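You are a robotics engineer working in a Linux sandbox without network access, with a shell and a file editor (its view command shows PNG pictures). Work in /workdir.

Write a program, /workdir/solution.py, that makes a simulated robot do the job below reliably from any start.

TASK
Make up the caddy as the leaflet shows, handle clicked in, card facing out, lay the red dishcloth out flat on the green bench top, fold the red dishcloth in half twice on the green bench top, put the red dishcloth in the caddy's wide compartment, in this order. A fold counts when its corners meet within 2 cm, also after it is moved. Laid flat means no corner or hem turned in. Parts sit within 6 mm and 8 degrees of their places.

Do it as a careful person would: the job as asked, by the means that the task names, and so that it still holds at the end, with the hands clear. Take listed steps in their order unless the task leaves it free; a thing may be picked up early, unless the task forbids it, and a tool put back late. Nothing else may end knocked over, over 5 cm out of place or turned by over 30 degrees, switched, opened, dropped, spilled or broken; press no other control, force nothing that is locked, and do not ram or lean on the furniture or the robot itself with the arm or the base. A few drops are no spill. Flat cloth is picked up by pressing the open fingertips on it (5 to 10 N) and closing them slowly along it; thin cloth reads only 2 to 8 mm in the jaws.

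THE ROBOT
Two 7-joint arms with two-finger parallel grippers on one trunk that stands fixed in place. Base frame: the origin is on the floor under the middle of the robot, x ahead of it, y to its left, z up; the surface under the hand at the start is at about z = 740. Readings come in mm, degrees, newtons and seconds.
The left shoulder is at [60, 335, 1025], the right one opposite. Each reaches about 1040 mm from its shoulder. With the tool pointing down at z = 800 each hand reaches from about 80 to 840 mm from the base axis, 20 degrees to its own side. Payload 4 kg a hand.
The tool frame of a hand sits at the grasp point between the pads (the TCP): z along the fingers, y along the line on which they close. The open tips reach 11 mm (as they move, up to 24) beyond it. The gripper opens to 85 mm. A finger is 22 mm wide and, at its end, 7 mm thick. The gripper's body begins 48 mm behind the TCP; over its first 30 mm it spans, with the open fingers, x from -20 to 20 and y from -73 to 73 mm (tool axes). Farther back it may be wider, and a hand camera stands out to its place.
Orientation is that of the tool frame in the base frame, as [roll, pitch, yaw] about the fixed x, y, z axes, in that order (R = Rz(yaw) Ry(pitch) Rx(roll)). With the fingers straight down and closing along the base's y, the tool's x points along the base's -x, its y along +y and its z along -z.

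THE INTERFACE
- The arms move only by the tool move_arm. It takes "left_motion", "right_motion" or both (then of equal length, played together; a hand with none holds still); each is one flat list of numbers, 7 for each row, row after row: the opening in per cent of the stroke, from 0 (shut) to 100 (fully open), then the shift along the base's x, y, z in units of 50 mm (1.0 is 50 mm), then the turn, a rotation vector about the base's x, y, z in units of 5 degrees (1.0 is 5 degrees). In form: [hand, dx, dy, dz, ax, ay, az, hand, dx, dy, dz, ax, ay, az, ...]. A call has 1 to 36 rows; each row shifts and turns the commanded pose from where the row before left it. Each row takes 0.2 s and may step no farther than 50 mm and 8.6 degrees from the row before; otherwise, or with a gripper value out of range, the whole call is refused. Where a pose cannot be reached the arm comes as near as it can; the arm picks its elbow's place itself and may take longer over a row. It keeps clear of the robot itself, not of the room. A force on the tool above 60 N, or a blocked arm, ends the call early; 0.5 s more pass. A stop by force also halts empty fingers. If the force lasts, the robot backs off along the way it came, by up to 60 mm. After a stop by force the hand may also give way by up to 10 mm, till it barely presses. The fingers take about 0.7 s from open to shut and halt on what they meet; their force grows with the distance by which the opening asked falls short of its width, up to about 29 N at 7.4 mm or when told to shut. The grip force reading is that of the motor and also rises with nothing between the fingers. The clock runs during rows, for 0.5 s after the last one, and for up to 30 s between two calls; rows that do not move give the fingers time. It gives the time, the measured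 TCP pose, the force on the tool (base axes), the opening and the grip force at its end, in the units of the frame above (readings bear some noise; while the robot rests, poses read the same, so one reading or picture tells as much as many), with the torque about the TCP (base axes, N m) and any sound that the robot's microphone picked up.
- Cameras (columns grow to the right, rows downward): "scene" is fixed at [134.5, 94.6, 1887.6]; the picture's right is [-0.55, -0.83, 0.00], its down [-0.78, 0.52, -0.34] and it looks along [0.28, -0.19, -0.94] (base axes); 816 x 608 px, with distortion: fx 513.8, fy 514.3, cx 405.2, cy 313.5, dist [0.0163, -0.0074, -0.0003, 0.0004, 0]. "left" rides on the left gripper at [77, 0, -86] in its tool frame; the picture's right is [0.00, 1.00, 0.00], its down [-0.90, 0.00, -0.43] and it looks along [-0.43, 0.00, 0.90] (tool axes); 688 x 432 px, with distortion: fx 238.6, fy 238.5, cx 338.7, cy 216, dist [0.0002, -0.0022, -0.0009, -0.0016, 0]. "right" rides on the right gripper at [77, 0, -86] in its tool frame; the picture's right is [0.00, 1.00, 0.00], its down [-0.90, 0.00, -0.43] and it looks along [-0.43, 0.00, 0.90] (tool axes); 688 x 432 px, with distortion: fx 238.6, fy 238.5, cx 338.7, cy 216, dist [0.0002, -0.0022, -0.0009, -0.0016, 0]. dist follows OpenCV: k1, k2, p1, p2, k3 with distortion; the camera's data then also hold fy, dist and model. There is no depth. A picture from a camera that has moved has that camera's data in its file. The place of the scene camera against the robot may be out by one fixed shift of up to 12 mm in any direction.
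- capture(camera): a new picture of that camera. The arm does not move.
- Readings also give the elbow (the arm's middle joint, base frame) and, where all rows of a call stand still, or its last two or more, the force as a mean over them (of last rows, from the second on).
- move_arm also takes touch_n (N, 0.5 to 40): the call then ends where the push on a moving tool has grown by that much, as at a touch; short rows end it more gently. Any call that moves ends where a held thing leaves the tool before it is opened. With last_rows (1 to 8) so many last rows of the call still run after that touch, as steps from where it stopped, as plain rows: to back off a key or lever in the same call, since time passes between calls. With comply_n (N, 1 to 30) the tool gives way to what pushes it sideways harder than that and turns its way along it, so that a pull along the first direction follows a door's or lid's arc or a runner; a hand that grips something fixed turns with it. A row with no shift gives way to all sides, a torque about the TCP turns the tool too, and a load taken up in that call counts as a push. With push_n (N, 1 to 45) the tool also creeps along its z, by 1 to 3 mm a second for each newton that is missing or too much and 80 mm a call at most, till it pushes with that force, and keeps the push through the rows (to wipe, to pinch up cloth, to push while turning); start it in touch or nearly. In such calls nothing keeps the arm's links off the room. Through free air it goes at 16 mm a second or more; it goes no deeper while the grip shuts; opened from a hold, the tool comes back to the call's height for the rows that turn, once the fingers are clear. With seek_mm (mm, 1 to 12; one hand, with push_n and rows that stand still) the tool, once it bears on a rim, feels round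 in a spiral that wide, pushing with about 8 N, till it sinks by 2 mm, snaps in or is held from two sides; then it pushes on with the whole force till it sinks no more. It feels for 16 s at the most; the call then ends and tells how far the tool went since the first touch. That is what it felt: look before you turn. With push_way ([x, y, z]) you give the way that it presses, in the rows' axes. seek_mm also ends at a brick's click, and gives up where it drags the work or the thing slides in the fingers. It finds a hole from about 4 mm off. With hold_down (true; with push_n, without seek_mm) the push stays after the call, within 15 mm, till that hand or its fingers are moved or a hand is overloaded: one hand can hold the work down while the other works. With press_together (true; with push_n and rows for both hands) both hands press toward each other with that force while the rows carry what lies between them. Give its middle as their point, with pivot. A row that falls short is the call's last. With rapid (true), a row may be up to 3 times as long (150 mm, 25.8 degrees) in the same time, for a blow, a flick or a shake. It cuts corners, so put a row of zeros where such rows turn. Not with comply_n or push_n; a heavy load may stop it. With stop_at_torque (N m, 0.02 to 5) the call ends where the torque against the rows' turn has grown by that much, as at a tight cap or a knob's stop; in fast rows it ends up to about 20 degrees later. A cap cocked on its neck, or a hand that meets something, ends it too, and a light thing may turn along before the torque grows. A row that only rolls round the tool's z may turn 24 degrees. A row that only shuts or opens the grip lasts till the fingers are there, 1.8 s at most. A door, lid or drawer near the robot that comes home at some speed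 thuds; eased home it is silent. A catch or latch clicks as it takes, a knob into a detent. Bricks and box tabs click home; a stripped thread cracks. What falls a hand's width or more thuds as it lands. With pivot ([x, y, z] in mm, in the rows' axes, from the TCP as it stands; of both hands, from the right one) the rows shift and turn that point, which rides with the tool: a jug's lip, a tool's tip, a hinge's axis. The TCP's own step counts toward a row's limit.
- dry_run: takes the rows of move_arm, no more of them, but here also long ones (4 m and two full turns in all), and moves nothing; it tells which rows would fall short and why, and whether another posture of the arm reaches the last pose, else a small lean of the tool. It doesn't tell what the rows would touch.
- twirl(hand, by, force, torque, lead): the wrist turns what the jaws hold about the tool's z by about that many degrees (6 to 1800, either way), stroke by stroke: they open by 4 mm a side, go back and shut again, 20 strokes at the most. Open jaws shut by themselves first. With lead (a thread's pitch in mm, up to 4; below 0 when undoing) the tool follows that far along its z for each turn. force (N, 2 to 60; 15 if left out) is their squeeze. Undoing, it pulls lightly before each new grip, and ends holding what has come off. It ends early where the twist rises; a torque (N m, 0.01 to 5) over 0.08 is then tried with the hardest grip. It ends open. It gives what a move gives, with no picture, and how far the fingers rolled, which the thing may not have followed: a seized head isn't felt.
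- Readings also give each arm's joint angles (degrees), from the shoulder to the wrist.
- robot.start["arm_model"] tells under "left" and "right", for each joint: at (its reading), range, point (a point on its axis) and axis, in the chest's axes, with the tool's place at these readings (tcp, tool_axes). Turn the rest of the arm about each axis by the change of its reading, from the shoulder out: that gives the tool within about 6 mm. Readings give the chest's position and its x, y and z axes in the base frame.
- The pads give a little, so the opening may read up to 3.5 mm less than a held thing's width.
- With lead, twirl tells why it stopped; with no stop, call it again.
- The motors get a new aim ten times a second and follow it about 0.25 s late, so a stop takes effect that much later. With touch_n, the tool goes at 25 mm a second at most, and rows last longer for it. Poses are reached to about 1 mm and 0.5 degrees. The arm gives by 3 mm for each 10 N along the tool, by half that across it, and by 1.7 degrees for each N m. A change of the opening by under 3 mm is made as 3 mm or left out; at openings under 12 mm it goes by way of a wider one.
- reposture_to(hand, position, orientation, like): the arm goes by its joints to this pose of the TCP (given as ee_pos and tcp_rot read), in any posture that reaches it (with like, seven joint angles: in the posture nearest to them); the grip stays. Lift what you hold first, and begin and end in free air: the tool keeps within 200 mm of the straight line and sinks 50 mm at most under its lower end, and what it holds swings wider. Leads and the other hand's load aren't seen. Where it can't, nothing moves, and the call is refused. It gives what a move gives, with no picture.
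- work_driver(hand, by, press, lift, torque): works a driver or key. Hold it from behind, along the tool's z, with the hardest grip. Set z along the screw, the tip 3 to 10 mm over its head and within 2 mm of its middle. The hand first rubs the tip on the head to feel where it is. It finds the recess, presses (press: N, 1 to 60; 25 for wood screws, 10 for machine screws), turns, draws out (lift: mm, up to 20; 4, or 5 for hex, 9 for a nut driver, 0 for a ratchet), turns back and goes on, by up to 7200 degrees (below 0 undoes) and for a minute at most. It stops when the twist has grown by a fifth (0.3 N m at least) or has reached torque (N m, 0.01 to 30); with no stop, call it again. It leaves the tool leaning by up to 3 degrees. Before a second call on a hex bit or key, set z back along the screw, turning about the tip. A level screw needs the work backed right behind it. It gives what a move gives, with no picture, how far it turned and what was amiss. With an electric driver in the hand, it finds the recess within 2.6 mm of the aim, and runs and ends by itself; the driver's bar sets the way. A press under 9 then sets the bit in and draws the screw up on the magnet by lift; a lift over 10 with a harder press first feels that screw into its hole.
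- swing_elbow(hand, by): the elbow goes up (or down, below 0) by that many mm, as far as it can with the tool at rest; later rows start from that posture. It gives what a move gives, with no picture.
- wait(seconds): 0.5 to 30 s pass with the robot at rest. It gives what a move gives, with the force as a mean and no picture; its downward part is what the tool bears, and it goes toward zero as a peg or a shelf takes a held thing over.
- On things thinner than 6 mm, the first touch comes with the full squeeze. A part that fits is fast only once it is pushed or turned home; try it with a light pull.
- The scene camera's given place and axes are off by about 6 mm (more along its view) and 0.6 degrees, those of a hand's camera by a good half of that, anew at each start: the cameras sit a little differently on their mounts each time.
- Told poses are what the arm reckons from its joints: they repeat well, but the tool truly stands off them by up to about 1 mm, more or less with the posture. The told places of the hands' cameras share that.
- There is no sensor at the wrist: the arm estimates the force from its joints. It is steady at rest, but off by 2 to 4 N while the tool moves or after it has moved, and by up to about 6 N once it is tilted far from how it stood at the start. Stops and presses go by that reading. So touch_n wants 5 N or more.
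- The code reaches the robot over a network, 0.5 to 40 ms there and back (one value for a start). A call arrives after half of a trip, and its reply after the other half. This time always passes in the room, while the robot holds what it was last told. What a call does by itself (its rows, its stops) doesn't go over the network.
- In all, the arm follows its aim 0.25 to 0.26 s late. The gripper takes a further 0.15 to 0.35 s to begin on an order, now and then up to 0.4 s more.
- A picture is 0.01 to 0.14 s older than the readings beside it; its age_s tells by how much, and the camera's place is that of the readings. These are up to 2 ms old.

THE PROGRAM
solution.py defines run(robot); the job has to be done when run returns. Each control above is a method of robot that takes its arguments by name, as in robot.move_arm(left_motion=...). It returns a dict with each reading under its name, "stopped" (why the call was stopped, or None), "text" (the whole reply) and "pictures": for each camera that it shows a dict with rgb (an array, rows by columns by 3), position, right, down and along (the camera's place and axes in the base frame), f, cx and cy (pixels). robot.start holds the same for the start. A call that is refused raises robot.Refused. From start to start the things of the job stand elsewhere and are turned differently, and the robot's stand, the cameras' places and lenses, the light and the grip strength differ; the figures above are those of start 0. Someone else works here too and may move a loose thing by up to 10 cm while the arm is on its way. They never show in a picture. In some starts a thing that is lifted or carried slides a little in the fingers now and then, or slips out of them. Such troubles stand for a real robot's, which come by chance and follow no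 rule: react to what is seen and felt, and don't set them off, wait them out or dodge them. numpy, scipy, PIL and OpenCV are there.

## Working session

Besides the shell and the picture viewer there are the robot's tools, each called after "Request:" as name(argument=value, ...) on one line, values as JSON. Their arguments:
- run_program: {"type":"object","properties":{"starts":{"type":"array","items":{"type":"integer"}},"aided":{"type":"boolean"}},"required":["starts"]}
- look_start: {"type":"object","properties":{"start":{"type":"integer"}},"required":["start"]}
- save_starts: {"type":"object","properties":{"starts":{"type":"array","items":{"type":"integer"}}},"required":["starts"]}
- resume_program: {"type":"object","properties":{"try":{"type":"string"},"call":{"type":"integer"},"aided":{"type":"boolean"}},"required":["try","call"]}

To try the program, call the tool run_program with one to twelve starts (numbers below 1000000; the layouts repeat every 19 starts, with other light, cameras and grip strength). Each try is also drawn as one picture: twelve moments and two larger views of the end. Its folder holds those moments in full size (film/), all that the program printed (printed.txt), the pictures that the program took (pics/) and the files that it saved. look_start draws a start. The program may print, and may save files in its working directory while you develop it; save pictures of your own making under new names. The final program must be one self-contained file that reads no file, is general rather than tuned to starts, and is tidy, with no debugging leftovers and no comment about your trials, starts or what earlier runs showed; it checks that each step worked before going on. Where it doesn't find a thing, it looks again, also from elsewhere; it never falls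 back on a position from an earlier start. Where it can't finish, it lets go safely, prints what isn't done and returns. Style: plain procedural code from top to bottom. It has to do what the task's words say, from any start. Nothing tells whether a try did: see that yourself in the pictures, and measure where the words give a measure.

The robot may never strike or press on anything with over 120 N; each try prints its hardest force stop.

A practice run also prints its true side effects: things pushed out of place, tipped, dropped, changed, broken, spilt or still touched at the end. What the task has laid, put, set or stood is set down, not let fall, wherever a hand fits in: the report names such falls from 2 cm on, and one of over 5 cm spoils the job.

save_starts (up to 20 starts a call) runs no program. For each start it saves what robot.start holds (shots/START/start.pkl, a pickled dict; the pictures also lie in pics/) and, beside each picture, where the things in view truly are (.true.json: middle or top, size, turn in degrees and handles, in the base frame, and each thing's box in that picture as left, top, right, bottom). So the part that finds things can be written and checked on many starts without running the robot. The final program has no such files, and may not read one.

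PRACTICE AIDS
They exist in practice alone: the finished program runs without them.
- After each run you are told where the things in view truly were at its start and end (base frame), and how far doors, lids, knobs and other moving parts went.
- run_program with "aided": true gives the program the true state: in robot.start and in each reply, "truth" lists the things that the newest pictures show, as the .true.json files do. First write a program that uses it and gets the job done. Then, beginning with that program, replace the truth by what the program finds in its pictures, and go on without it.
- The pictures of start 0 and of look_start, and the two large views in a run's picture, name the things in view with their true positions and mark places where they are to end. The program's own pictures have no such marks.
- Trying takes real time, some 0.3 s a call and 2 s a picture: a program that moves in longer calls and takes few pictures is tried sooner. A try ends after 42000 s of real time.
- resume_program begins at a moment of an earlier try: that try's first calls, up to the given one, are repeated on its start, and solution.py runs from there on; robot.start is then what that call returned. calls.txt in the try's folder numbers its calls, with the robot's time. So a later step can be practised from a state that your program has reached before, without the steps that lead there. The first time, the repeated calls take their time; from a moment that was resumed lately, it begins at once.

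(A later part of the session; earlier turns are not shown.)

```bash
cd /workdir; diff src_075/g_cloth.py src/g_cloth.py; diff src_075/f_see_cloth.py src/f_see_cloth.py; echo ------; grep -n "def raise_ridge" -A32 src_056/g_cloth.py; grep -n "def fold_second" -A14 src_056/g_cloth.py; grep -n "def fold_second" -A14 src_044/g_cloth.py
```

```text
77,78c77,78
< def come_over(spots, openings):
<     state["opening"].update(openings)
---
> def come_over(spots, opening):
>     state["opening"].update(dict.fromkeys(spots, opening))
96c96
<     come_over(spots, dict.fromkeys(spots, opening))
---
>     come_over(spots, opening)
109,117c109,110
< def pinch_doubled(spots, offset, way):
<     """Takes both layers of doubled cloth by its middle line; the lower one lies offset at the near, right hand.
< 
<     There one finger stands farther out, so that the fingertips roll up both layers alike; they rise before they clamp.
<     """
<     far_out = abs(offset @ way) > 5
<     aims = {"left": 0 * way, "right": way * (7 * np.sign(offset @ way) if far_out else 0.75 * offset @ way)}
<     spots = {hand: shifted(p, aims[hand]) for hand, p in spots.items()}
<     come_over(spots, {"left": 69, "right": 80 if far_out else 70})
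---
> def centre_over(spots, way, guesses, aim=0.0):
>     """Shifts open hands along a way until the guessed stripes lie evenly between the fingers; gives the poses and the stripes."""
119,123c112,136
<         move_both({hand: [shifted(p, dz=6)] for hand, p in spots.items()}, speed=50)
<         misses = {hand: off_centre(take(hand), here(hand), width(hand), way) + aims[hand] for hand in HANDS}
<         print("centre", [(here(h), width(h), misses[h]) for h in HANDS], offset)  #D
<         spots = {hand: shifted(p, misses[hand] + way * ((here(hand) - p)[:2] @ way)) for hand, p in spots.items()}
<     move_both({hand: [shifted(p, dz=4)] for hand, p in spots.items()}, speed=50)
---
>         move_both({hand: [shifted(p, dz=12)] for hand, p in spots.items()}, speed=50)
>         seen = {hand: stripes_between(take(hand), here(hand), width(hand), way, guesses) for hand in spots}
>         print("centre", [(here(h), width(h), seen[h]) for h in spots])  #D
>         spots = {hand: shifted(p, way * (seen[hand].mean() + aim + (here(hand) - p)[:2] @ way)) for hand, p in spots.items()}
>     move_both({hand: [shifted(p, dz=12)] for hand, p in spots.items()}, speed=50)
>     return spots, seen
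> 
> 
> def raise_ridge(spots, way, offset):
>     """Pushes both layers of doubled cloth up into a ridge through two spots; there the lower one lies offset along a way."""
>     middle = np.mean([p[:2] + 18 * tool_axes(p)[:2, 2] for p in spots.values()], 0)
>     spot = {"left": touch_pose("left", middle, spots["left"][3])}
>     come_over(spot, 66)
>     press_on(centre_over(spot, way, [0], offset / 4)[0], 5)
>     slide_fingers(["left"], -44, push_n=6)
>     move("left", shifted(here("left"), dz=60), speed=100)
>     print("ridge", offset); TC()  #D
> 
> 
> def pinch_ridge(spots, way):
>     """Takes a ridge at two spots: the fingertips draw its two feet together alike, rise off the flat cloth and clamp."""
>     come_over(spots, 85)
>     spots, stripes = centre_over(spots, way, [-29, 29])
>     state["opening"].update({hand: np.clip(np.ptp(stripes[hand]) - 25, 30, 48) for hand in HANDS})
>     play({hand: [row(hand, here(hand), here(hand))] for hand in HANDS})
125,134c138,143
<     print("pressed", [(here(h), width(h), off_centre(take(h), here(h), width(h), way) + aims[h]) for h in HANDS]); TC()  #D
<     if far_out:
<         slide_fingers(HANDS, -56, push_n=6)
<         take("right"); TC()  #D
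<         slide_fingers(["left"], SHUT, push_n=6)
<         for _ in range(2):
<             move("right", at_height(here("right"), spots["right"][2] + 7.5), speed=30)
<         slide_fingers(["right"], SHUT, -aims["right"] / 2)
<     else:
<         slide_fingers(HANDS, SHUT, push_n=6)
---
>     print("pressed", [(here(h), width(h)) for h in HANDS]); take("right"); TC()  #D
>     slide_fingers(HANDS, -16, push_n=6)
>     print("drawn", [(here(h), width(h)) for h in HANDS]); take("right"); TC()  #D
>     for _ in range(2):
>         move_both({hand: [at_height(here(hand), p[2] + 8)] for hand, p in spots.items()}, speed=30)
>     slide_fingers(HANDS, SHUT)
442c451,453
<     pinch_doubled(spots, *layer_offset(cloth, *line))
---
>     way, offset = layer_offset(cloth, *line)
>     raise_ridge(spots, way, offset)
>     pinch_ridge(spots, way)
236c236
< def stripe_start(ticks, redness, guess):
---
> def stripe_start(ticks, redness, guess, reach=22.0):
238c238
<     near = np.abs(ticks - guess - STRIPE / 2) < 22
---
>     near = np.abs(ticks - guess - STRIPE / 2) < reach
250,251c250,251
< def off_centre(picture, p, opening, way):
<     """The step from midway between wide open fingers on the cloth to the weave's middle; the way leads from the pale hem."""
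---
> def stripes_between(picture, p, opening, way, guesses):
>     """Where stripes begin, near guesses, from midway between wide open fingers; the way leads from the pale hem."""
256c256
<     ticks, (across, _, down) = np.arange(-58, 58.1, 0.2), tool_axes(p).T
---
>     ticks, (across, _, down) = np.arange(-62, 62.1, 0.2), tool_axes(p).T
260c260
<     between = p[:3] + 18 * down - np.arange(36)[:, None] * across
---
>     between = p[:3] + 18 * down - np.arange(30)[:, None] * across
262,263c262,264
<     print("pads %.1f %.1f" % tuple(pad_backs), "stripe %.1f" % stripe_start(ticks, profile(cloth_colours(picture)[0], between), 0), way)  #D
<     return way * (stripe_start(ticks, profile(cloth_colours(picture)[0], between), 0) - np.mean(pad_backs))
---
>     redness = profile(cloth_colours(picture)[0], between)
>     print("pads %.1f %.1f" % tuple(pad_backs), way)  #D
>     return np.array([stripe_start(ticks - np.mean(pad_backs), redness, guess, 13) for guess in guesses])
267c268
<     """How far the lower layer of doubled cloth lies beside the top one at the near hem, and the way from the pale hem.
---
>     """The way from the pale hem of doubled cloth, and how far that way the lower layer lies beside the top one at the near hem.
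274c275
<     return way * (0.45 * (ticks[0] + ticks[-1]) + 2.8 * from_pale_hem(cloth, near + 25 * way, along) @ along), way
---
>     return way, 0.45 * (ticks[0] + ticks[-1]) + 2.8 * from_pale_hem(cloth, near + 25 * way, along) @ along
------
98:def raise_ridge(spots):
99-    """Pushes both layers of doubled cloth up into a ridge that runs through two spots; gives the height to take it at."""
100-    hand = max(HANDS, key=lambda h: spots[h][0])
101-    middle = np.mean([p[:2] + 18 * tool_axes(p)[:2, 2] for p in spots.values()], 0)
102-    spot = {hand: touch_pose(hand, middle, spots[hand][3])}
103-    come_over(spot, 66)
104-    press_on(spot, 66, 6)
105-    slide_fingers([hand], 22, push_n=6)
106-    z = here(hand)[2] + 7
107-    move(hand, shifted(here(hand), dz=60), speed=100)
108-    print("ridge", z); take(hand); TC()  #D
109-    return z
110-
111-
112-def release(hands, opening=32.0):
113-    """Opens the fingers just over the bench so that the pinched lip falls forward, and draws them out from under it."""
114-    opening_paths, leaving_paths = {}, {}
115-    for hand in hands:
116-        set_opening(hand, opening)
117-        state["holds"].pop(hand, None)
118-        slope = max(0, -tool_axes(here(hand))[0, 2])
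119-        opening_paths[hand] = [shifted(here(hand), d * AHEAD, d - 2 + 2 * d * slope) for d in (2, 4, 6)]
120-        clear = shifted(opening_paths[hand][-1], (5 + 45 * slope) * AHEAD, 50 * (1 - slope))
121-        leaving_paths[hand] = [within_reach(hand, clear), within_reach(hand, pose(clear, 930, clear[3], clear[4:] * [0, 1]))]
122-    move_both(opening_paths, speed=18)
123-    move_both(leaving_paths, speed=150)
124-
125-
126-def spread(way):
127-    """Undoes both pinches on the bench: the rear fingers hold the cloth while the front ones draw the ridge flat."""
128-    play({h: [row(h, here(h), here(h))] * 7 for h in HANDS}, push_n=8)
129-    slide_fingers(HANDS, 50, 25 * way, push_n=9)
130-    move_both({h: [shifted(here(h), 18 * way)] for h in HANDS}, speed=30, push_n=6)
406:def fold_second(cloth, leeway):
407-    path = drawing_in(105, 25, max(180, 440 - state["front"]))
408-    plan = plan_across(*fold_line(cloth, -LEFTWARD), (21, 19), path)
409-    return check_folded(fold(plan, path, doubled=True), SIDE / 2, leeway)
410-
411-
412-def stow(cloth):
413-    """Draws the caddy up to the folded cloth, takes the cloth by its fold and draws it in over the caddy's rim.
414-
415-    The near fingers stay on the flat of the cloth while the far ones push all its layers up against them.
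416-    """
417-    rest("left")
418-    bring_caddy(np.array([state["front"] + 165, cloth["outline"][:, 1].min() - 200, -180]), BY_POCKET, state["caddy"][:2])
419-    cloth = check_folded(view_cloth(z=1000), SIDE / 2, 22)
420-    middle, way, _ = rectangle_of(cloth, AHEAD)
368:def fold_second(cloth, leeway):
369-    """Pinches wide, so that the lower layer comes up between the pads as well."""
370-    path = drawing_in(102, 25, max(180, 440 - state["front"]))
371-    plan = plan_across(*fold_line(cloth, -LEFTWARD), (27, 14), path)
372-    return check_folded(fold(plan, path, opening=72, press=6), SIDE / 2, leeway)
373-
374-
375-def stow(cloth):
376-    """Draws the caddy up to the folded cloth, takes the cloth by its fold and draws it in over the caddy's rim.
377-
378-    The near fingers stay on the flat of the cloth while the far ones push all its layers up against them.
379-    """
380-    rest("left")
381-    bring_caddy(np.array([state["front"] + 165, cloth["outline"][:, 1].min() - 200, -180]), BY_POCKET, state["caddy"][:2])
382-    cloth = check_folded(view_cloth(z=1000), SIDE / 2, 22)
```

```bash
cd /workdir; cat src/f_see_cloth.py | sed -n 150,301p; cat dev/build.py
```

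```text
        if not 150 < len(piece) < 1.15 * SIDE or agreement[piece].mean() < 0.25:
            continue
        pinches = [pinch_by_hem(cloth, points[piece[::sign]], sign) for sign in (1, -1)]
        if None not in pinches and np.linalg.norm(pinches[0]["place"] - pinches[1]["place"]) > 112:
            hems.append({"pinches": pinches, "into": left_of(unit(points[piece[-1]] - points[piece[0]])),
                         "length": min(len(piece) + 8, SIDE) - sum(pinch["inset"] for pinch in pinches),
                         "worth": len(piece) * (0.6 + 0.5 * agreement[piece].mean()) + 35 * sum(p["corner"] for p in pinches)})
    return hems


def pinch_by_hem(cloth, run, sign):
    """The first place along a piece of outline where both fingers stand on the cloth and leave a flap outside."""
    for corner in cloth["corners"]:
        if np.linalg.norm(corner["tip"] - run[0]) < 22:
            into, along = sorted(corner["ways"], key=lambda way: way @ (run[60] - run[10]))
            into = unit(into + sign * left_of(unit(run[80] - run[10])))
            return {"place": corner["tip"] + 15 * along + 39 * into, "into": into, "inset": 15, "corner": True}
    for inset in range(15, 70, 3):
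        along = unit(run[inset + 45] - run[max(inset - 15, 12)])
        into = sign * left_of(along)
        soles = run[inset] + np.arange(14, 68)[:, None, None] * into + np.array([-12, 0, 12])[:, None] * along
        if read_at(cloth, "mask", soles).all():
            return {"place": run[inset] + 39 * into, "into": into, "inset": inset, "corner": False}
    return None


def place_by_corner(cloth, corner):
    """A place to pinch near a corner, and the way along which the fingers close there."""
    _, along, into = free_hem(cloth, corner) if "ways" in corner else (0, corner["inward"], np.zeros(2))
    return corner["tip"] + 39 * along + 15 * into, along


def place_on_top(cloth):
    """A place on the flat top of folded cloth, towards its near right corner, and the way of the weave there."""
    quad = min(cloth["checks"], key=np.sum)
    inward = cloth["middle"] - quad.mean(0)
    along = max((unit(side) for side in quad - np.roll(quad, 1, 0)), key=lambda way: way @ (inward + 30 * AHEAD))
    return quad.mean(0) + 22 * along, along


def place_by_tail(cloth, tip):
    """A place at the outline a hand's breadth from a tip, on the side that looks most like a hem, and the way along."""
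    points, ways, agreement = border_of(cloth)
    sides = [(np.argmin(np.linalg.norm(points - tip, axis=1)) + sign * np.arange(50, 111)) % len(points) for sign in (1, -1)]
    k = max(sides, key=lambda side: agreement[side].mean() + ways[side[8]] @ ways[side[-8]])[30]
    return points[k] + 15 * left_of(ways[k]), ways[k]


def lies_flat(cloth):
    """Whether all checks show whole and all four corners lie clear, a side's length from each other."""
    tips = np.array([corner["tip"] for corner in cloth["corners"]]).reshape(-1, 2)
    sides = [np.linalg.norm(a - b) for k, a in enumerate(tips) for b in tips[:k]]
    errors = [np.abs(np.linalg.norm(quad - np.roll(quad, 1, 0), axis=1) - CHECK).max() for quad in cloth["checks"]]
    print("flat?", np.sort(sides), len(errors), max(errors, default=0)); TC()  #D
    return len(tips) == 4 and min(sides) > SIDE - 14 and len(errors) == 36 and max(errors) < 9


def rectangle_of(cloth, towards):
    """The rectangle round the cloth: its middle, its axis nearest to a way, its length along and across that."""
    middle, size, turn = cv2.minAreaRect(cloth["outline"].astype(np.float32))
    quarters = int(round(wrap(angle_of(towards) - turn) / 90))
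    return np.array(middle), heading(turn + 90 * quarters), np.roll(size, quarters)


def is_pack(cloth):
    """Whether the cloth lies folded small, rather than crumpled or spread."""
    return len(cloth["checks"]) > 4 and 0.84 * rectangle_of(cloth, AHEAD)[2].prod() < cloth["area"] < 0.34 * SIDE ** 2


def section(cloth, point, way):
    """The cloth along a line: the distances from the point at which it lies, and its redness there."""
    ticks = np.arange(-220, 221)
    band = point + ticks[:, None, None] * way + np.arange(-7, 8)[:, None] * left_of(way)
    inside = np.flatnonzero(read_at(cloth, "mask", band).mean(1) > 0.5)
    if len(inside) < 60:
        raise Setback("the dishcloth does not lie as expected")
    span = slice(inside[0], inside[-1] + 1)
    return ticks[span], read_at(cloth, "redness", band).mean(1)[span]


def from_pale_hem(cloth, point, way):
    """The way along a line across the cloth, or its opposite, whichever leads away from the pale hem."""
    redness = section(cloth, point, way)[1]
    return way if redness[3:9].mean() < redness[-9:-3].mean() else -way


def stripe_start(ticks, redness, guess, reach=22.0):
    """The tick at which a pale stripe begins, near a guess."""
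    near = np.abs(ticks - guess - STRIPE / 2) < reach
    paleness = np.clip((redness[near].max() + redness[near].min()) / 2 - redness[near], 0, None)
    return np.average(ticks[near], weights=paleness) - STRIPE / 2


def half_way(cloth, point, way):
    """The weave's middle on a line across the cloth; the fourth stripe from the pale hem begins there."""
    way = from_pale_hem(cloth, point, way)
    ticks, redness = section(cloth, point, way)
    return point + way * stripe_start(ticks, redness, ticks.mean())


def stripes_between(picture, p, opening, way, guesses):
    """Where stripes begin, near guesses, from midway between wide open fingers; the way leads from the pale hem."""
    def profile(image, points):
        pixels = project(picture, points[:, None] + ticks[:, None] * np.append(way, 0)).astype(np.float32)
        return np.median(cv2.remap(image, pixels[..., 0], pixels[..., 1], cv2.INTER_LINEAR), 0)

    ticks, (across, _, down) = np.arange(-62, 62.1, 0.2), tool_axes(p).T
    brightness = profile(picture["rgb"].mean(2, dtype=np.float32), p[:3] + 11 * across - np.arange(12)[:, None] * down)
    darkening = -np.gradient(gaussian_filter(np.log(brightness + 10), 3)) * np.sign(ticks)
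    pad_backs = [ticks[np.argmax(darkening * (np.abs(ticks - side * (opening / 2 + 7)) < 6))] for side in (-1, 1)]
    between = p[:3] + 18 * down - np.arange(30)[:, None] * across
    between[:, 2] = BENCH_Z + 4
    redness = profile(cloth_colours(picture)[0], between)
    print("pads %.1f %.1f" % tuple(pad_backs), way)  #D
    return np.array([stripe_start(ticks - np.mean(pad_backs), redness, guess, 13) for guess in guesses])


def layer_offset(cloth, near, far):
    """The way from the pale hem of doubled cloth, and how far that way the lower layer lies beside the top one at the near hem.

    The outline shows part of it; and the weave hangs askew, longer from the corner where its two pale hems meet.
    """
    along = unit(far - near)
    way = from_pale_hem(cloth, near + 25 * along, left_of(along))
    ticks = section(cloth, near + 20 * along, way)[0]
    return way, 0.45 * (ticks[0] + ticks[-1]) + 2.8 * from_pale_hem(cloth, near + 25 * way, along) @ along


def fold_line(cloth, way):
    """The two ends, right and left, of the line on which the cloth folds in half along a way."""
    middle, way, size = rectangle_of(cloth, way)
    right, left = (half_way(cloth, middle + side * (size[1] / 2 - 28) * left_of(way), way) for side in (-1, 1))
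    ticks, _ = section(cloth, (right + left) / 2, unit(left - right))
    return [(right + left) / 2 + end * unit(left - right) for end in (ticks[0] + 1, ticks[-1] - 1)]


def jut_of(cloth):
    """How far the lower layers reach out beyond the top one at the near right corner, going by the top one's stripes."""
    middle, way, _ = rectangle_of(cloth, AHEAD)
    ways = np.array([way, left_of(way)])
    offsets = (cloth["outline"] - middle) @ ways.T
    corner = middle + offsets[(offsets < 0).all(1)].min(0) @ ways
    ticks = np.arange(85)[:, None]
    patch = read_at(cloth, "redness", corner + ticks[:, None] * ways[0] + ticks * ways[1])
    juts = []
    for lines in (patch[:, 15:65], patch[15:65].T):
        redness = gaussian_filter(np.median(lines, 1), 3)
        stripe = 36 + redness[36:].argmin()
        pale_hem = stripe > 50 and redness[stripe - 47] < (redness[stripe] + redness[stripe - 24]) / 2
        juts.append(max(0, stripe - CHECK - STRIPE / 2 - pale_hem * STRIPE))
    print("juts", juts)  #D
    return np.hypot(*juts)
import sys, glob, re
src = ''.join(open(f).read() for f in sorted(glob.glob('/workdir/src/*.py')))
if len(sys.argv) > 1:
    src = src.replace('def run(robot):', 'def real_run(robot):') + open('/workdir/dev/devwrap.py').read() + open('/workdir/dev/common.py').read() + ''.join(open(a).read() for a in sys.argv[1:])
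else:
    src = re.sub(r'(?m)^.*  #D\n', '', src).replace('except Setback as setback:', 'except Setback:')
compile(src, 'solution.py', 'exec')
open('/workdir/solution.py', 'w').write(src)
```

```bash
cd /workdir; grep -n "^def fold(" -A24 src_056/g_cloth.py; grep -n "def slide_fingers" -A20 src_056/g_cloth.py; grep -n "def pinch(" -A16 src_056/g_cloth.py; grep -n "def come_over" -A8 src_056/g_cloth.py; grep -n "def press_on" -A8 src_056/g_cloth.py; cat dev/ed.py; cat dev/e28m.py | head -60; cat src/e_assembly.py
```

```text
388:def fold(plan, path, doubled):
389-    """Picks the cloth up by its middle line and lays it down in half, with the fold ahead; gives the view of it."""
390-    if not plan:
391-        raise Setback("the arms do not reach the dishcloth's middle line")
392-    pinch(plan[0], ridge_z=raise_ridge(plan[0]) if doubled else None)
393-    take("right")  #D
394-    carry(plan[1], path)
395-    release(HANDS)
396-    state["cloth"] = np.array([state["front"] + path[-1][0] - 60, path[-1][1]])
397-    return view_cloth(z=1000)
398-
399-
400-def fold_first(cloth):
401-    path = drawing_in(117, lane(), max(195, 480 - state["front"]))
402-    plan = plan_across(*fold_line(cloth, AHEAD), (16, 16), path)
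403-    return check_folded(fold(plan, path, doubled=False), SIDE, 18)
404-
405-
406-def fold_second(cloth, leeway):
407-    path = drawing_in(105, 25, max(180, 440 - state["front"]))
408-    plan = plan_across(*fold_line(cloth, -LEFTWARD), (21, 19), path)
409-    return check_folded(fold(plan, path, doubled=True), SIDE / 2, leeway)
410-
411-
412-def stow(cloth):
18:def slide_fingers(hands, opening, drift=None, **options):
19-    """Opens or shuts the fingers slowly; the hands drift by a level step or sway in their places."""
20-    count = max(1, int(abs(state["opening"][hands[0]] - opening) / 4))
21-    plan = {}
22-    for hand in hands:
23-        sway = 0.75 * tool_axes(here(hand))[:2, 1]
24-        steps = [sway * (-1) ** i * (1 + (i > 0)) if drift is None else np.asarray(drift) / count for i in range(count)]
25-        plan[hand] = [row(hand, here(hand), shifted(here(hand), step), w)
26-                      for step, w in zip(steps, np.linspace(state["opening"][hand], opening, count + 1)[1:])]
27-        plan[hand] += [row(hand, here(hand), here(hand), opening)] * 2
28-        set_opening(hand, opening)
29-        state["holds"].pop(hand, None)
30-    play(plan, **options)
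31-
32-
33-def touch_pose(hand, place, yaw, lean=(0.0, 0.0)):
34-    """The pose that sets both fingertips on a place; far off or close by, the tool leans across its closing line."""
35-    p = pose(place, BENCH_Z + TIP, yaw, lean)
36-    way = heading(yaw) * np.sign(heading(yaw) @ (p[:2] - SHOULDER[hand][:2]))
37-    for _ in range(22):
38-        p[4:] += way * (1 if stretch_of(hand, p) > 705 else -1 if cramped(hand, p) else 0)
76:def pinch(spots, opening=42.0, press=7.0, drift=None, ridge_z=None):
77-    """Closes the fingertips along the cloth, or at a height on a ridge in it, and lifts a little; a hand that misses tries again."""
78-    come_over(spots, opening)
79-    for extra in (0, 1, 2):
80-        if extra:
81-            grip(list(spots), opening + 6 * extra)
82-        if ridge_z and not extra:
83-            move_both({h: [at_height(p, ridge_z)] for h, p in spots.items()}, speed=50)
84-            slide_fingers(list(spots), 0)
85-        else:
86-            press_on(spots, opening + 6 * extra, press + extra)
87-            slide_fingers(list(spots), 0, drift, push_n=press + extra)
88-        print("pinch", [(h, here(h), width(h)) for h in spots]); TC()  #D
89-        move_both({h: [shifted(here(h), dz=22)] for h in spots}, speed=60)
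90-        print("   lifted", [width(h) for h in spots])  #D
91-        state["holds"].update({h: 0.5 for h in spots if width(h) > 1.6})
92-        spots = {h: p for h, p in spots.items() if h not in state["holds"]}
68:def come_over(spots, opening):
69-    for hand in spots:
70-        set_opening(hand, opening)
71-    if any(cramped(h, p) for h, p in spots.items()) or not can_follow(approach(spots)):
72-        raise Setback("the arms do not reach that part of the dishcloth")
73-    move_both(approach(spots))
74-
75-
76-def pinch(spots, opening=42.0, press=7.0, drift=None, ridge_z=None):
62:def press_on(spots, opening, press):
63-    """Sets the open fingertips down on the cloth and presses."""
64-    move_both({h: [shifted(p, dz=4 - (opening - 42) / 4.5)] for h, p in spots.items()}, speed=25, touch_n=10)
65-    play({h: [row(h, here(h), here(h))] * 3 for h in spots}, push_n=press)
66-
67-
68-def come_over(spots, opening):
69-    for hand in spots:
70-        set_opening(hand, opening)
def sub(f, a, b):
    s=open(f).read(); assert s.count(a)==1, (f,a,s.count(a)); open(f,'w').write(s.replace(a,b))
def cut(f, a, b, new):
    s=open(f).read(); i=s.index(a); j=s.index(b,i) if b else len(s); open(f,'w').write(s[:i]+new+s[j:])
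A,B,C,D,E,F,G=['/workdir/src/'+n+'.py' for n in 'a_head b_motion c_camera d_see_parts e_assembly f_see_cloth g_cloth'.split()]
import sys; sys.path.insert(0, '/workdir')
import dev.viz as V
def saved(run, n):
    r = next(r for r in V.shots('/workdir/runs/' + run) if r['n'] == n)
    return see_cloth(V.pic(r), np.array(V.tr(r, 'red dishcloth')['centre'][:2]))
def dev_main(robot):
    global view_cloth, check_folded, bring_caddy, off_centre, take
    off_centre = lambda *a: np.array([0, 0.5]); take = lambda h: None
    restore(robot); state["front"] = 225
    for h in HANDS: ready_arm(h)
    flat, quarter = saved('026_start12', 95), saved('036_start6', 17)
    view_cloth = lambda *a, **k: quarter
    check_folded = lambda c, *a: c
    def bring_caddy(goal, *a): state["caddy"] = goal
    print(lies_flat(flat))
    lay_by_hem(flat, AHEAD); lay_by_hem(flat, -AHEAD); turn_over(flat); fold_first(flat); fold_second(quarter, 12)
    try: stow(quarter)
    except Setback as e: print(e)
    state["holds"]["left"] = 0.5; put_cloth_down()
    open_out(flat, *place_by_corner(flat, flat["corners"][0]))
    print(place_on_top(quarter), jut_of(quarter))
    open_out(quarter, *place_on_top(quarter), opening=34)


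# ---------------------------------------------------------------- moving the caddy

def survey(hand, name, foot, near, turn):
    """Finds a large thing from high above its side of the bench; gives its place and the picture."""
    for shift in ((0, 0), (50, 0), (-40, 80), (0, -100)):
        picture = look(hand, [*(near[:2] + shift), BENCH_Z], 1080, 180)
        place = spot(picture, name, foot, near, 220, turn)
        if place is not None:
            return place, picture
    raise Trouble(f"the {name} is not to be seen")


def slide_caddy(path, hold):
    """Slides the caddy over the bench top with the right hand along a path; gives the place where the hand left it."""
    point, z, wide = hold
    steps = [p for a, b in zip(path, path[1:]) for p in np.linspace(a, b, 2 + int(abs(b[2] - a[2]) / 10))]
    turn = min(range(-810, 811, 180),
               key=lambda t: max(abs(p[2] + t - easy_yaw("right", on(p, point))) for p in steps))
    poses = [pose(on(p, point), z + 2, p[2] + turn) for p in steps]
    set_opening("right", min(85, wide + 25))
    go_to("right", shifted(poses[0], dz=42), 950)
    move("right", shifted(poses[0], dz=-2), touch_n=10)
    grip("right", 0)
    print("caddy grip", width("right"), here("right") - poses[0])  #D
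    if abs(width("right") - wide) < 4:
        with suppress(Setback):
            move("right", *poses, speed=120, turn=30)
        move("right", shifted(here("right"), dz=-2))
    held = here("right")[[0, 1, 3]] - [0, 0, turn]
    grip("right", min(85, wide + 25))
    move("right", shifted(here("right"), dz=50))
    travel("right", at_height(here("right"), 950))
    return np.append(on(held, np.negative(point)), held[2])


def bring_caddy(goal, hold, turn_at=None):
    """Brings the caddy to a place, turning it clear of the cloth and with its pocket away from the robot."""
    for _ in range(5):
        caddy = state["caddy"] = locate("right", "caddy", BENCH_Z, state["caddy"])
        caddy[2] = wrap(caddy[2] + 90) - 90
        if apart(goal, caddy) < 15 and abs(goal[2] - caddy[2]) < 4:
            return
        turning = turn_at is not None and abs(goal[2] - caddy[2]) > 10
        detour = [np.append(turn_at, caddy[2]), np.append(turn_at, goal[2])] if turning else []
        state["caddy"] = slide_caddy([caddy, *detour, goal], hold)
    raise Trouble("the caddy could not be moved")


def heap_edge(picture):
    """How far to the right the cloth reaches."""
    cloth = see_cloth(picture, [state["front"] + 230, 30])
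    if cloth is None:
        raise Trouble("the dishcloth is not to be seen")
    print("heap", cloth["outline"].min(0), cloth["outline"].max(0))  #D
    state["cloth"] = cloth["middle"]
    return cloth["outline"][:, 1].min()


def set_caddy_beside_cloth(edge, yaw, hold):
    """Stands the caddy at a yaw just clear of the cloth, where the left arm reaches it; gives the cloth's edge."""
    front = state["front"]
    for _ in range(3):
        turn_at = [front + 155, min(state["caddy"][1] - 40, edge - 215)]
        bring_caddy(np.array([front + 150, edge - 180, yaw]), hold, turn_at)
        edge = heap_edge(look("right", [front + 220, edge - 130, BENCH_Z], 1080, 180))
        if edge - state["caddy"][1] > 160:
            rest("right")
            return edge
    raise Trouble("the dishcloth does not come clear of the caddy")


# ---------------------------------------------------------------- making up the caddy

def hold_pose(name, place, foot, lean):
    """The left hand's pose when it holds a part that stands at a place."""
    part = PARTS[name]
    axes, origin = frame_of(place, foot)
    tips = origin + axes @ part["tips"]
    yaw = nearest_yaw("left", tips, place[2] + part["turn"], 360, easy_yaw("left", tips))
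    p = pose(tips, tips[2], yaw, -lean * heading(yaw) - np.degrees(axes[:2, 2]))
    p[:3] -= TIP * tool_axes(p)[:, 2]
    return p


def look_at_seat(name):
    """Finds anew what takes a part: the insert for the round things, the caddy for the rest."""
    base = "insert" if name in HOLES else "caddy"
    state[base] = locate("left", base, CADDY_Z if name in HOLES else BENCH_Z, state[base])


def home_of(name):
    """A part's place in the caddy and the height of its foot."""
    base, home = state["insert" if name in HOLES else "caddy"], PARTS[name]["home"]
    return np.append(on(base, home), base[2]), CADDY_Z + home[2]


def lean_for(name, place):
    """The lean of the grip that suits the arm both where the part stands and over its place in the caddy."""
    def strain(lean):
        near = stretch_of("left", hold_pose(name, place, TRAY_Z, lean))
        far = stretch_of("left", shifted(hold_pose(name, *home_of(name), lean), dz=60))
        return abs(lean - PARTS[name]["lean"]) + 5 * max(0, 252 - near) + max(0, far - 688)
    return min(range(-30, 36), key=strain)


def carry_height(name):
    return CLEAR_Z + PARTS[name]["tips"][2] + TIP


def let_go_of(name):
    grip("left", PARTS[name]["width"] + 14)
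    move("left", shifted(here("left"), dz=35), speed=80)
    travel("left", at_height(here("left"), 940))


def pick_up(name, p):
    """Grips a part and lifts it clear; tells whether it is in the jaws."""
    wide = PARTS[name]["width"]
    set_opening("left", min(85, wide + 22))
    go_to("left", shifted(p, dz=35))
    move("left", p, touch_n=8)
    grip("left", 0)
    print("grip", name, width("left"), here("left") - p)  #D
    if abs(width("left") - wide) > 4 or width("left") < 0.3 or here("left")[2] > p[2] + 6:
        grip("left", min(85, wide + 22))
        travel("left", at_height(here("left"), 940))
        return False
    state["holds"]["left"] = wide / 3
    move("left", shifted(p, dz=35), speed=60)
    travel("left", at_height(p, carry_height(name)))
    return True


def carry_to_seat(name, lean):
    """Carries a held part over its seat, keeping well in from the bench's edge; gives the pose in which it sits."""
    start, end = here("left"), at_height(hold_pose(name, *home_of(name), lean), carry_height(name))
    stations = [start + share * (end - start) for share in (0.2, 0.8)]
    travel("left", *[shifted(p, max(0, state["front"] + 130 - p[0]) * AHEAD) for p in stations], end)
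    if not caddy_unmoved():
        state["caddy"] = locate("left", "caddy", BENCH_Z, state["caddy"])
        if name in HOLES:
            look_at_seat(name)
    return hold_pose(name, *home_of(name), lean)


def lower_into_seat(name, p):
    """Lowers a held part into its seat, feeling round for it where it meets the rim; tells whether it went in."""
    depth = PARTS[name]["depth"]
    go_to("left", shifted(p, dz=depth + 25), carry_height(name))
    if name in HOLES:
        shifts = [d * heading(p[3] + angle) for d, angle in ((0, 0), (2, 0), (2, 180), (2, 90), (2, 270), (4, 0), (4, 180))]
    else:
        way = heading(p[3] + (0 if name in ("insert", "pad") else 90))
        shifts = [d * way for d in ((0, 2) if name == "insert" else (0, 1.5, -1.5, 3, -3))]
    for shift in shifts:
        aim = shifted(p, shift)
        move("left", shifted(aim, dz=depth + 12), speed=60)
        move("left", shifted(aim, dz=-3), speed=15, touch_n=6)
        print("seat", name, here("left") - p, force("left"), TRUE(name))  #D
        if here("left")[2] < p[2] + depth - 12:
            return name != "insert" or here("left")[2] < p[2] + 8
        move("left", at_height(here("left"), p[2] + depth + 12), speed=60)
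    return False


def click_in():
    """Pushes the handle down, harder each time, until its catches are heard to take."""
    for _ in range(4):
        if not state["clicked"]:
            move("left", shifted(here("left"), dz=-10), speed=10, touch_n=12)
            print("push", here("left"), force("left"), state["clicked"])  #D
    return state["clicked"]


def set_back(name, p):
    go_to("left", shifted(p, dz=45), carry_height(name))
    move("left", shifted(p, dz=-2), speed=20, touch_n=6)
    let_go_of(name)


def fell_into_seat(name, lean):
    """Whether a part that has left the fingers was already so deep in its seat that it can only have gone home."""
    offset = here("left") - hold_pose(name, *home_of(name), lean)
    return name != "handle" and np.linalg.norm(offset[:2]) < 6 and offset[2] < PARTS[name]["depth"] - 10


def stand_pad_up(near):
    """Takes the pad, fallen on its side near a place, back to the tray and stands it up there; gives where it stands."""
    stand = np.append(on(state["tray"], (-50, 0)), 0)
    for _ in range(5):
        lying = spot(look("left", [*near[:2], BENCH_Z], 1080, 180), "fallen pad", BENCH_Z + 3, near, 280, 90)
        if lying is None:
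            break
        lying[2] = wrap(lying[2], 180)
        on_tray = apart(lying, stand) < 30 and abs(lying[2]) < 20
        lying = locate("left", "fallen pad", TRAY_Z if on_tray else BENCH_Z, lying)
        if on_tray:
            way = heading(lying[2] + 90)
            source = pose(lying[:2] - 23 * way, TRAY_Z + 26, lying[2] + 270, 45 * way)
            goal = pose(stand[:2] + 15 * LEFTWARD, TRAY_Z + 48, 270, -45 * LEFTWARD)
        else:
            source = within_reach("left", pose(lying, BENCH_Z + 27, nearest_yaw("left", lying, lying[2] + 90)))
            goal = pose(stand, TRAY_Z + 27, nearest_yaw("left", stand, 90))
        state["taken"] = "pad", goal
        with suppress(Slipped):
            if pick_up("pad", source):
                set_back("pad", goal)
                if on_tray:
                    break
        near = np.append(here("left")[:2], 0)
    return stand


def find_part(name, near):
    """Finds a part where it stands; the pad is stood up first if it does not."""
    try:
        return locate("left", name, TRAY_Z, near)
    except Trouble:
        if name != "pad":
            raise
    return locate("left", name, TRAY_Z, stand_pad_up(near))


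def install(name):
    """Takes a part from the tray to its place; one that slips, lies propped or will not go in is set down and gripped anew."""
    print("=====", name)  #D
    x, y, turn = PARTS[name]["tray"]
    place = stand = np.append(on(state["tray"], (x, y)), state["tray"][2] + turn)
    for _ in range(8):
        look_at_seat(name)
        place = find_part(name, place)
        propped = len(place) > 3
        stand = stand if propped else place
        lean = lean_for(name, stand)
        source = hold_pose(name, place, TRAY_Z, lean)
        state.update(clicked=False, taken=(name, hold_pose(name, stand, TRAY_Z, lean)))
        try:
            if not pick_up(name, source):
                continue
            if propped or not lower_into_seat(name, carry_to_seat(name, lean)) or (name == "handle" and not click_in()):
                set_back(*state["taken"])
                place = stand
                continue
        except Slipped:
            print("SLIPPED", here("left"), TRUE(name))  #D
            if not fell_into_seat(name, lean):
                place = place[:3] + (here("left") - source)[[0, 1, 3]]
                grip("left", PARTS[name]["width"] + 14)
                continue
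        let_go_of(name)
        print("home", name, "lean", lean, TRUE(name))  #D
        if name != "insert":
            return
        home, foot = home_of(name)
        place = state["insert"] = locate("left", name, foot, home)
        if apart(place, home) < 6 and len(place) == 3:
            return
    raise Trouble(f"the {name} does not go into its place")


def survey_bench():
    """Finds the tray, the caddy, the bench's edges and the cloth; gives how far to the right the cloth reaches."""
    for hand in HANDS:
        ready_arm(hand)
    state["tray"], _ = survey("left", "insert", TRAY_Z, np.array([470.0, 380.0, 0.0]), 40)
    caddy, picture = survey("right", "caddy", BENCH_Z, np.array([480.0, -230.0, 0.0]), 180)
    state["caddy"] = calibrate("right", caddy)
    picture = remounted(picture, state["mount"]["right"])
    state["front"], state["right end"] = bench_corner(picture)
    print("bench", state["front"], state["right end"])  #D
    return heap_edge(picture)


def park_caddy():
    """Stands the caddy at the right end of the bench and notes the room that is then free for the cloth."""
    rest("left")
    bring_caddy(np.array([state["front"] + 165, max(state["right end"] + 130, -460), 0]), BY_POCKET)
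    state["tray edge"] = on(state["tray"], [(95, -110), (-195, -110)])[:, 1].min()
    state["middle"] = np.array([state["front"] + 180, (state["tray edge"] + state["caddy"][1] + 135) / 2])


def make_up_caddy():
    edge = set_caddy_beside_cloth(survey_bench(), -90, BY_CHANNEL)
    state["caddy"] = calibrate("left", state["caddy"])
    for name in PARTS:
        if name == "pad":
            rest("left")
            set_caddy_beside_cloth(edge, 0, BY_POCKET)
        install(name)
    park_caddy()
```

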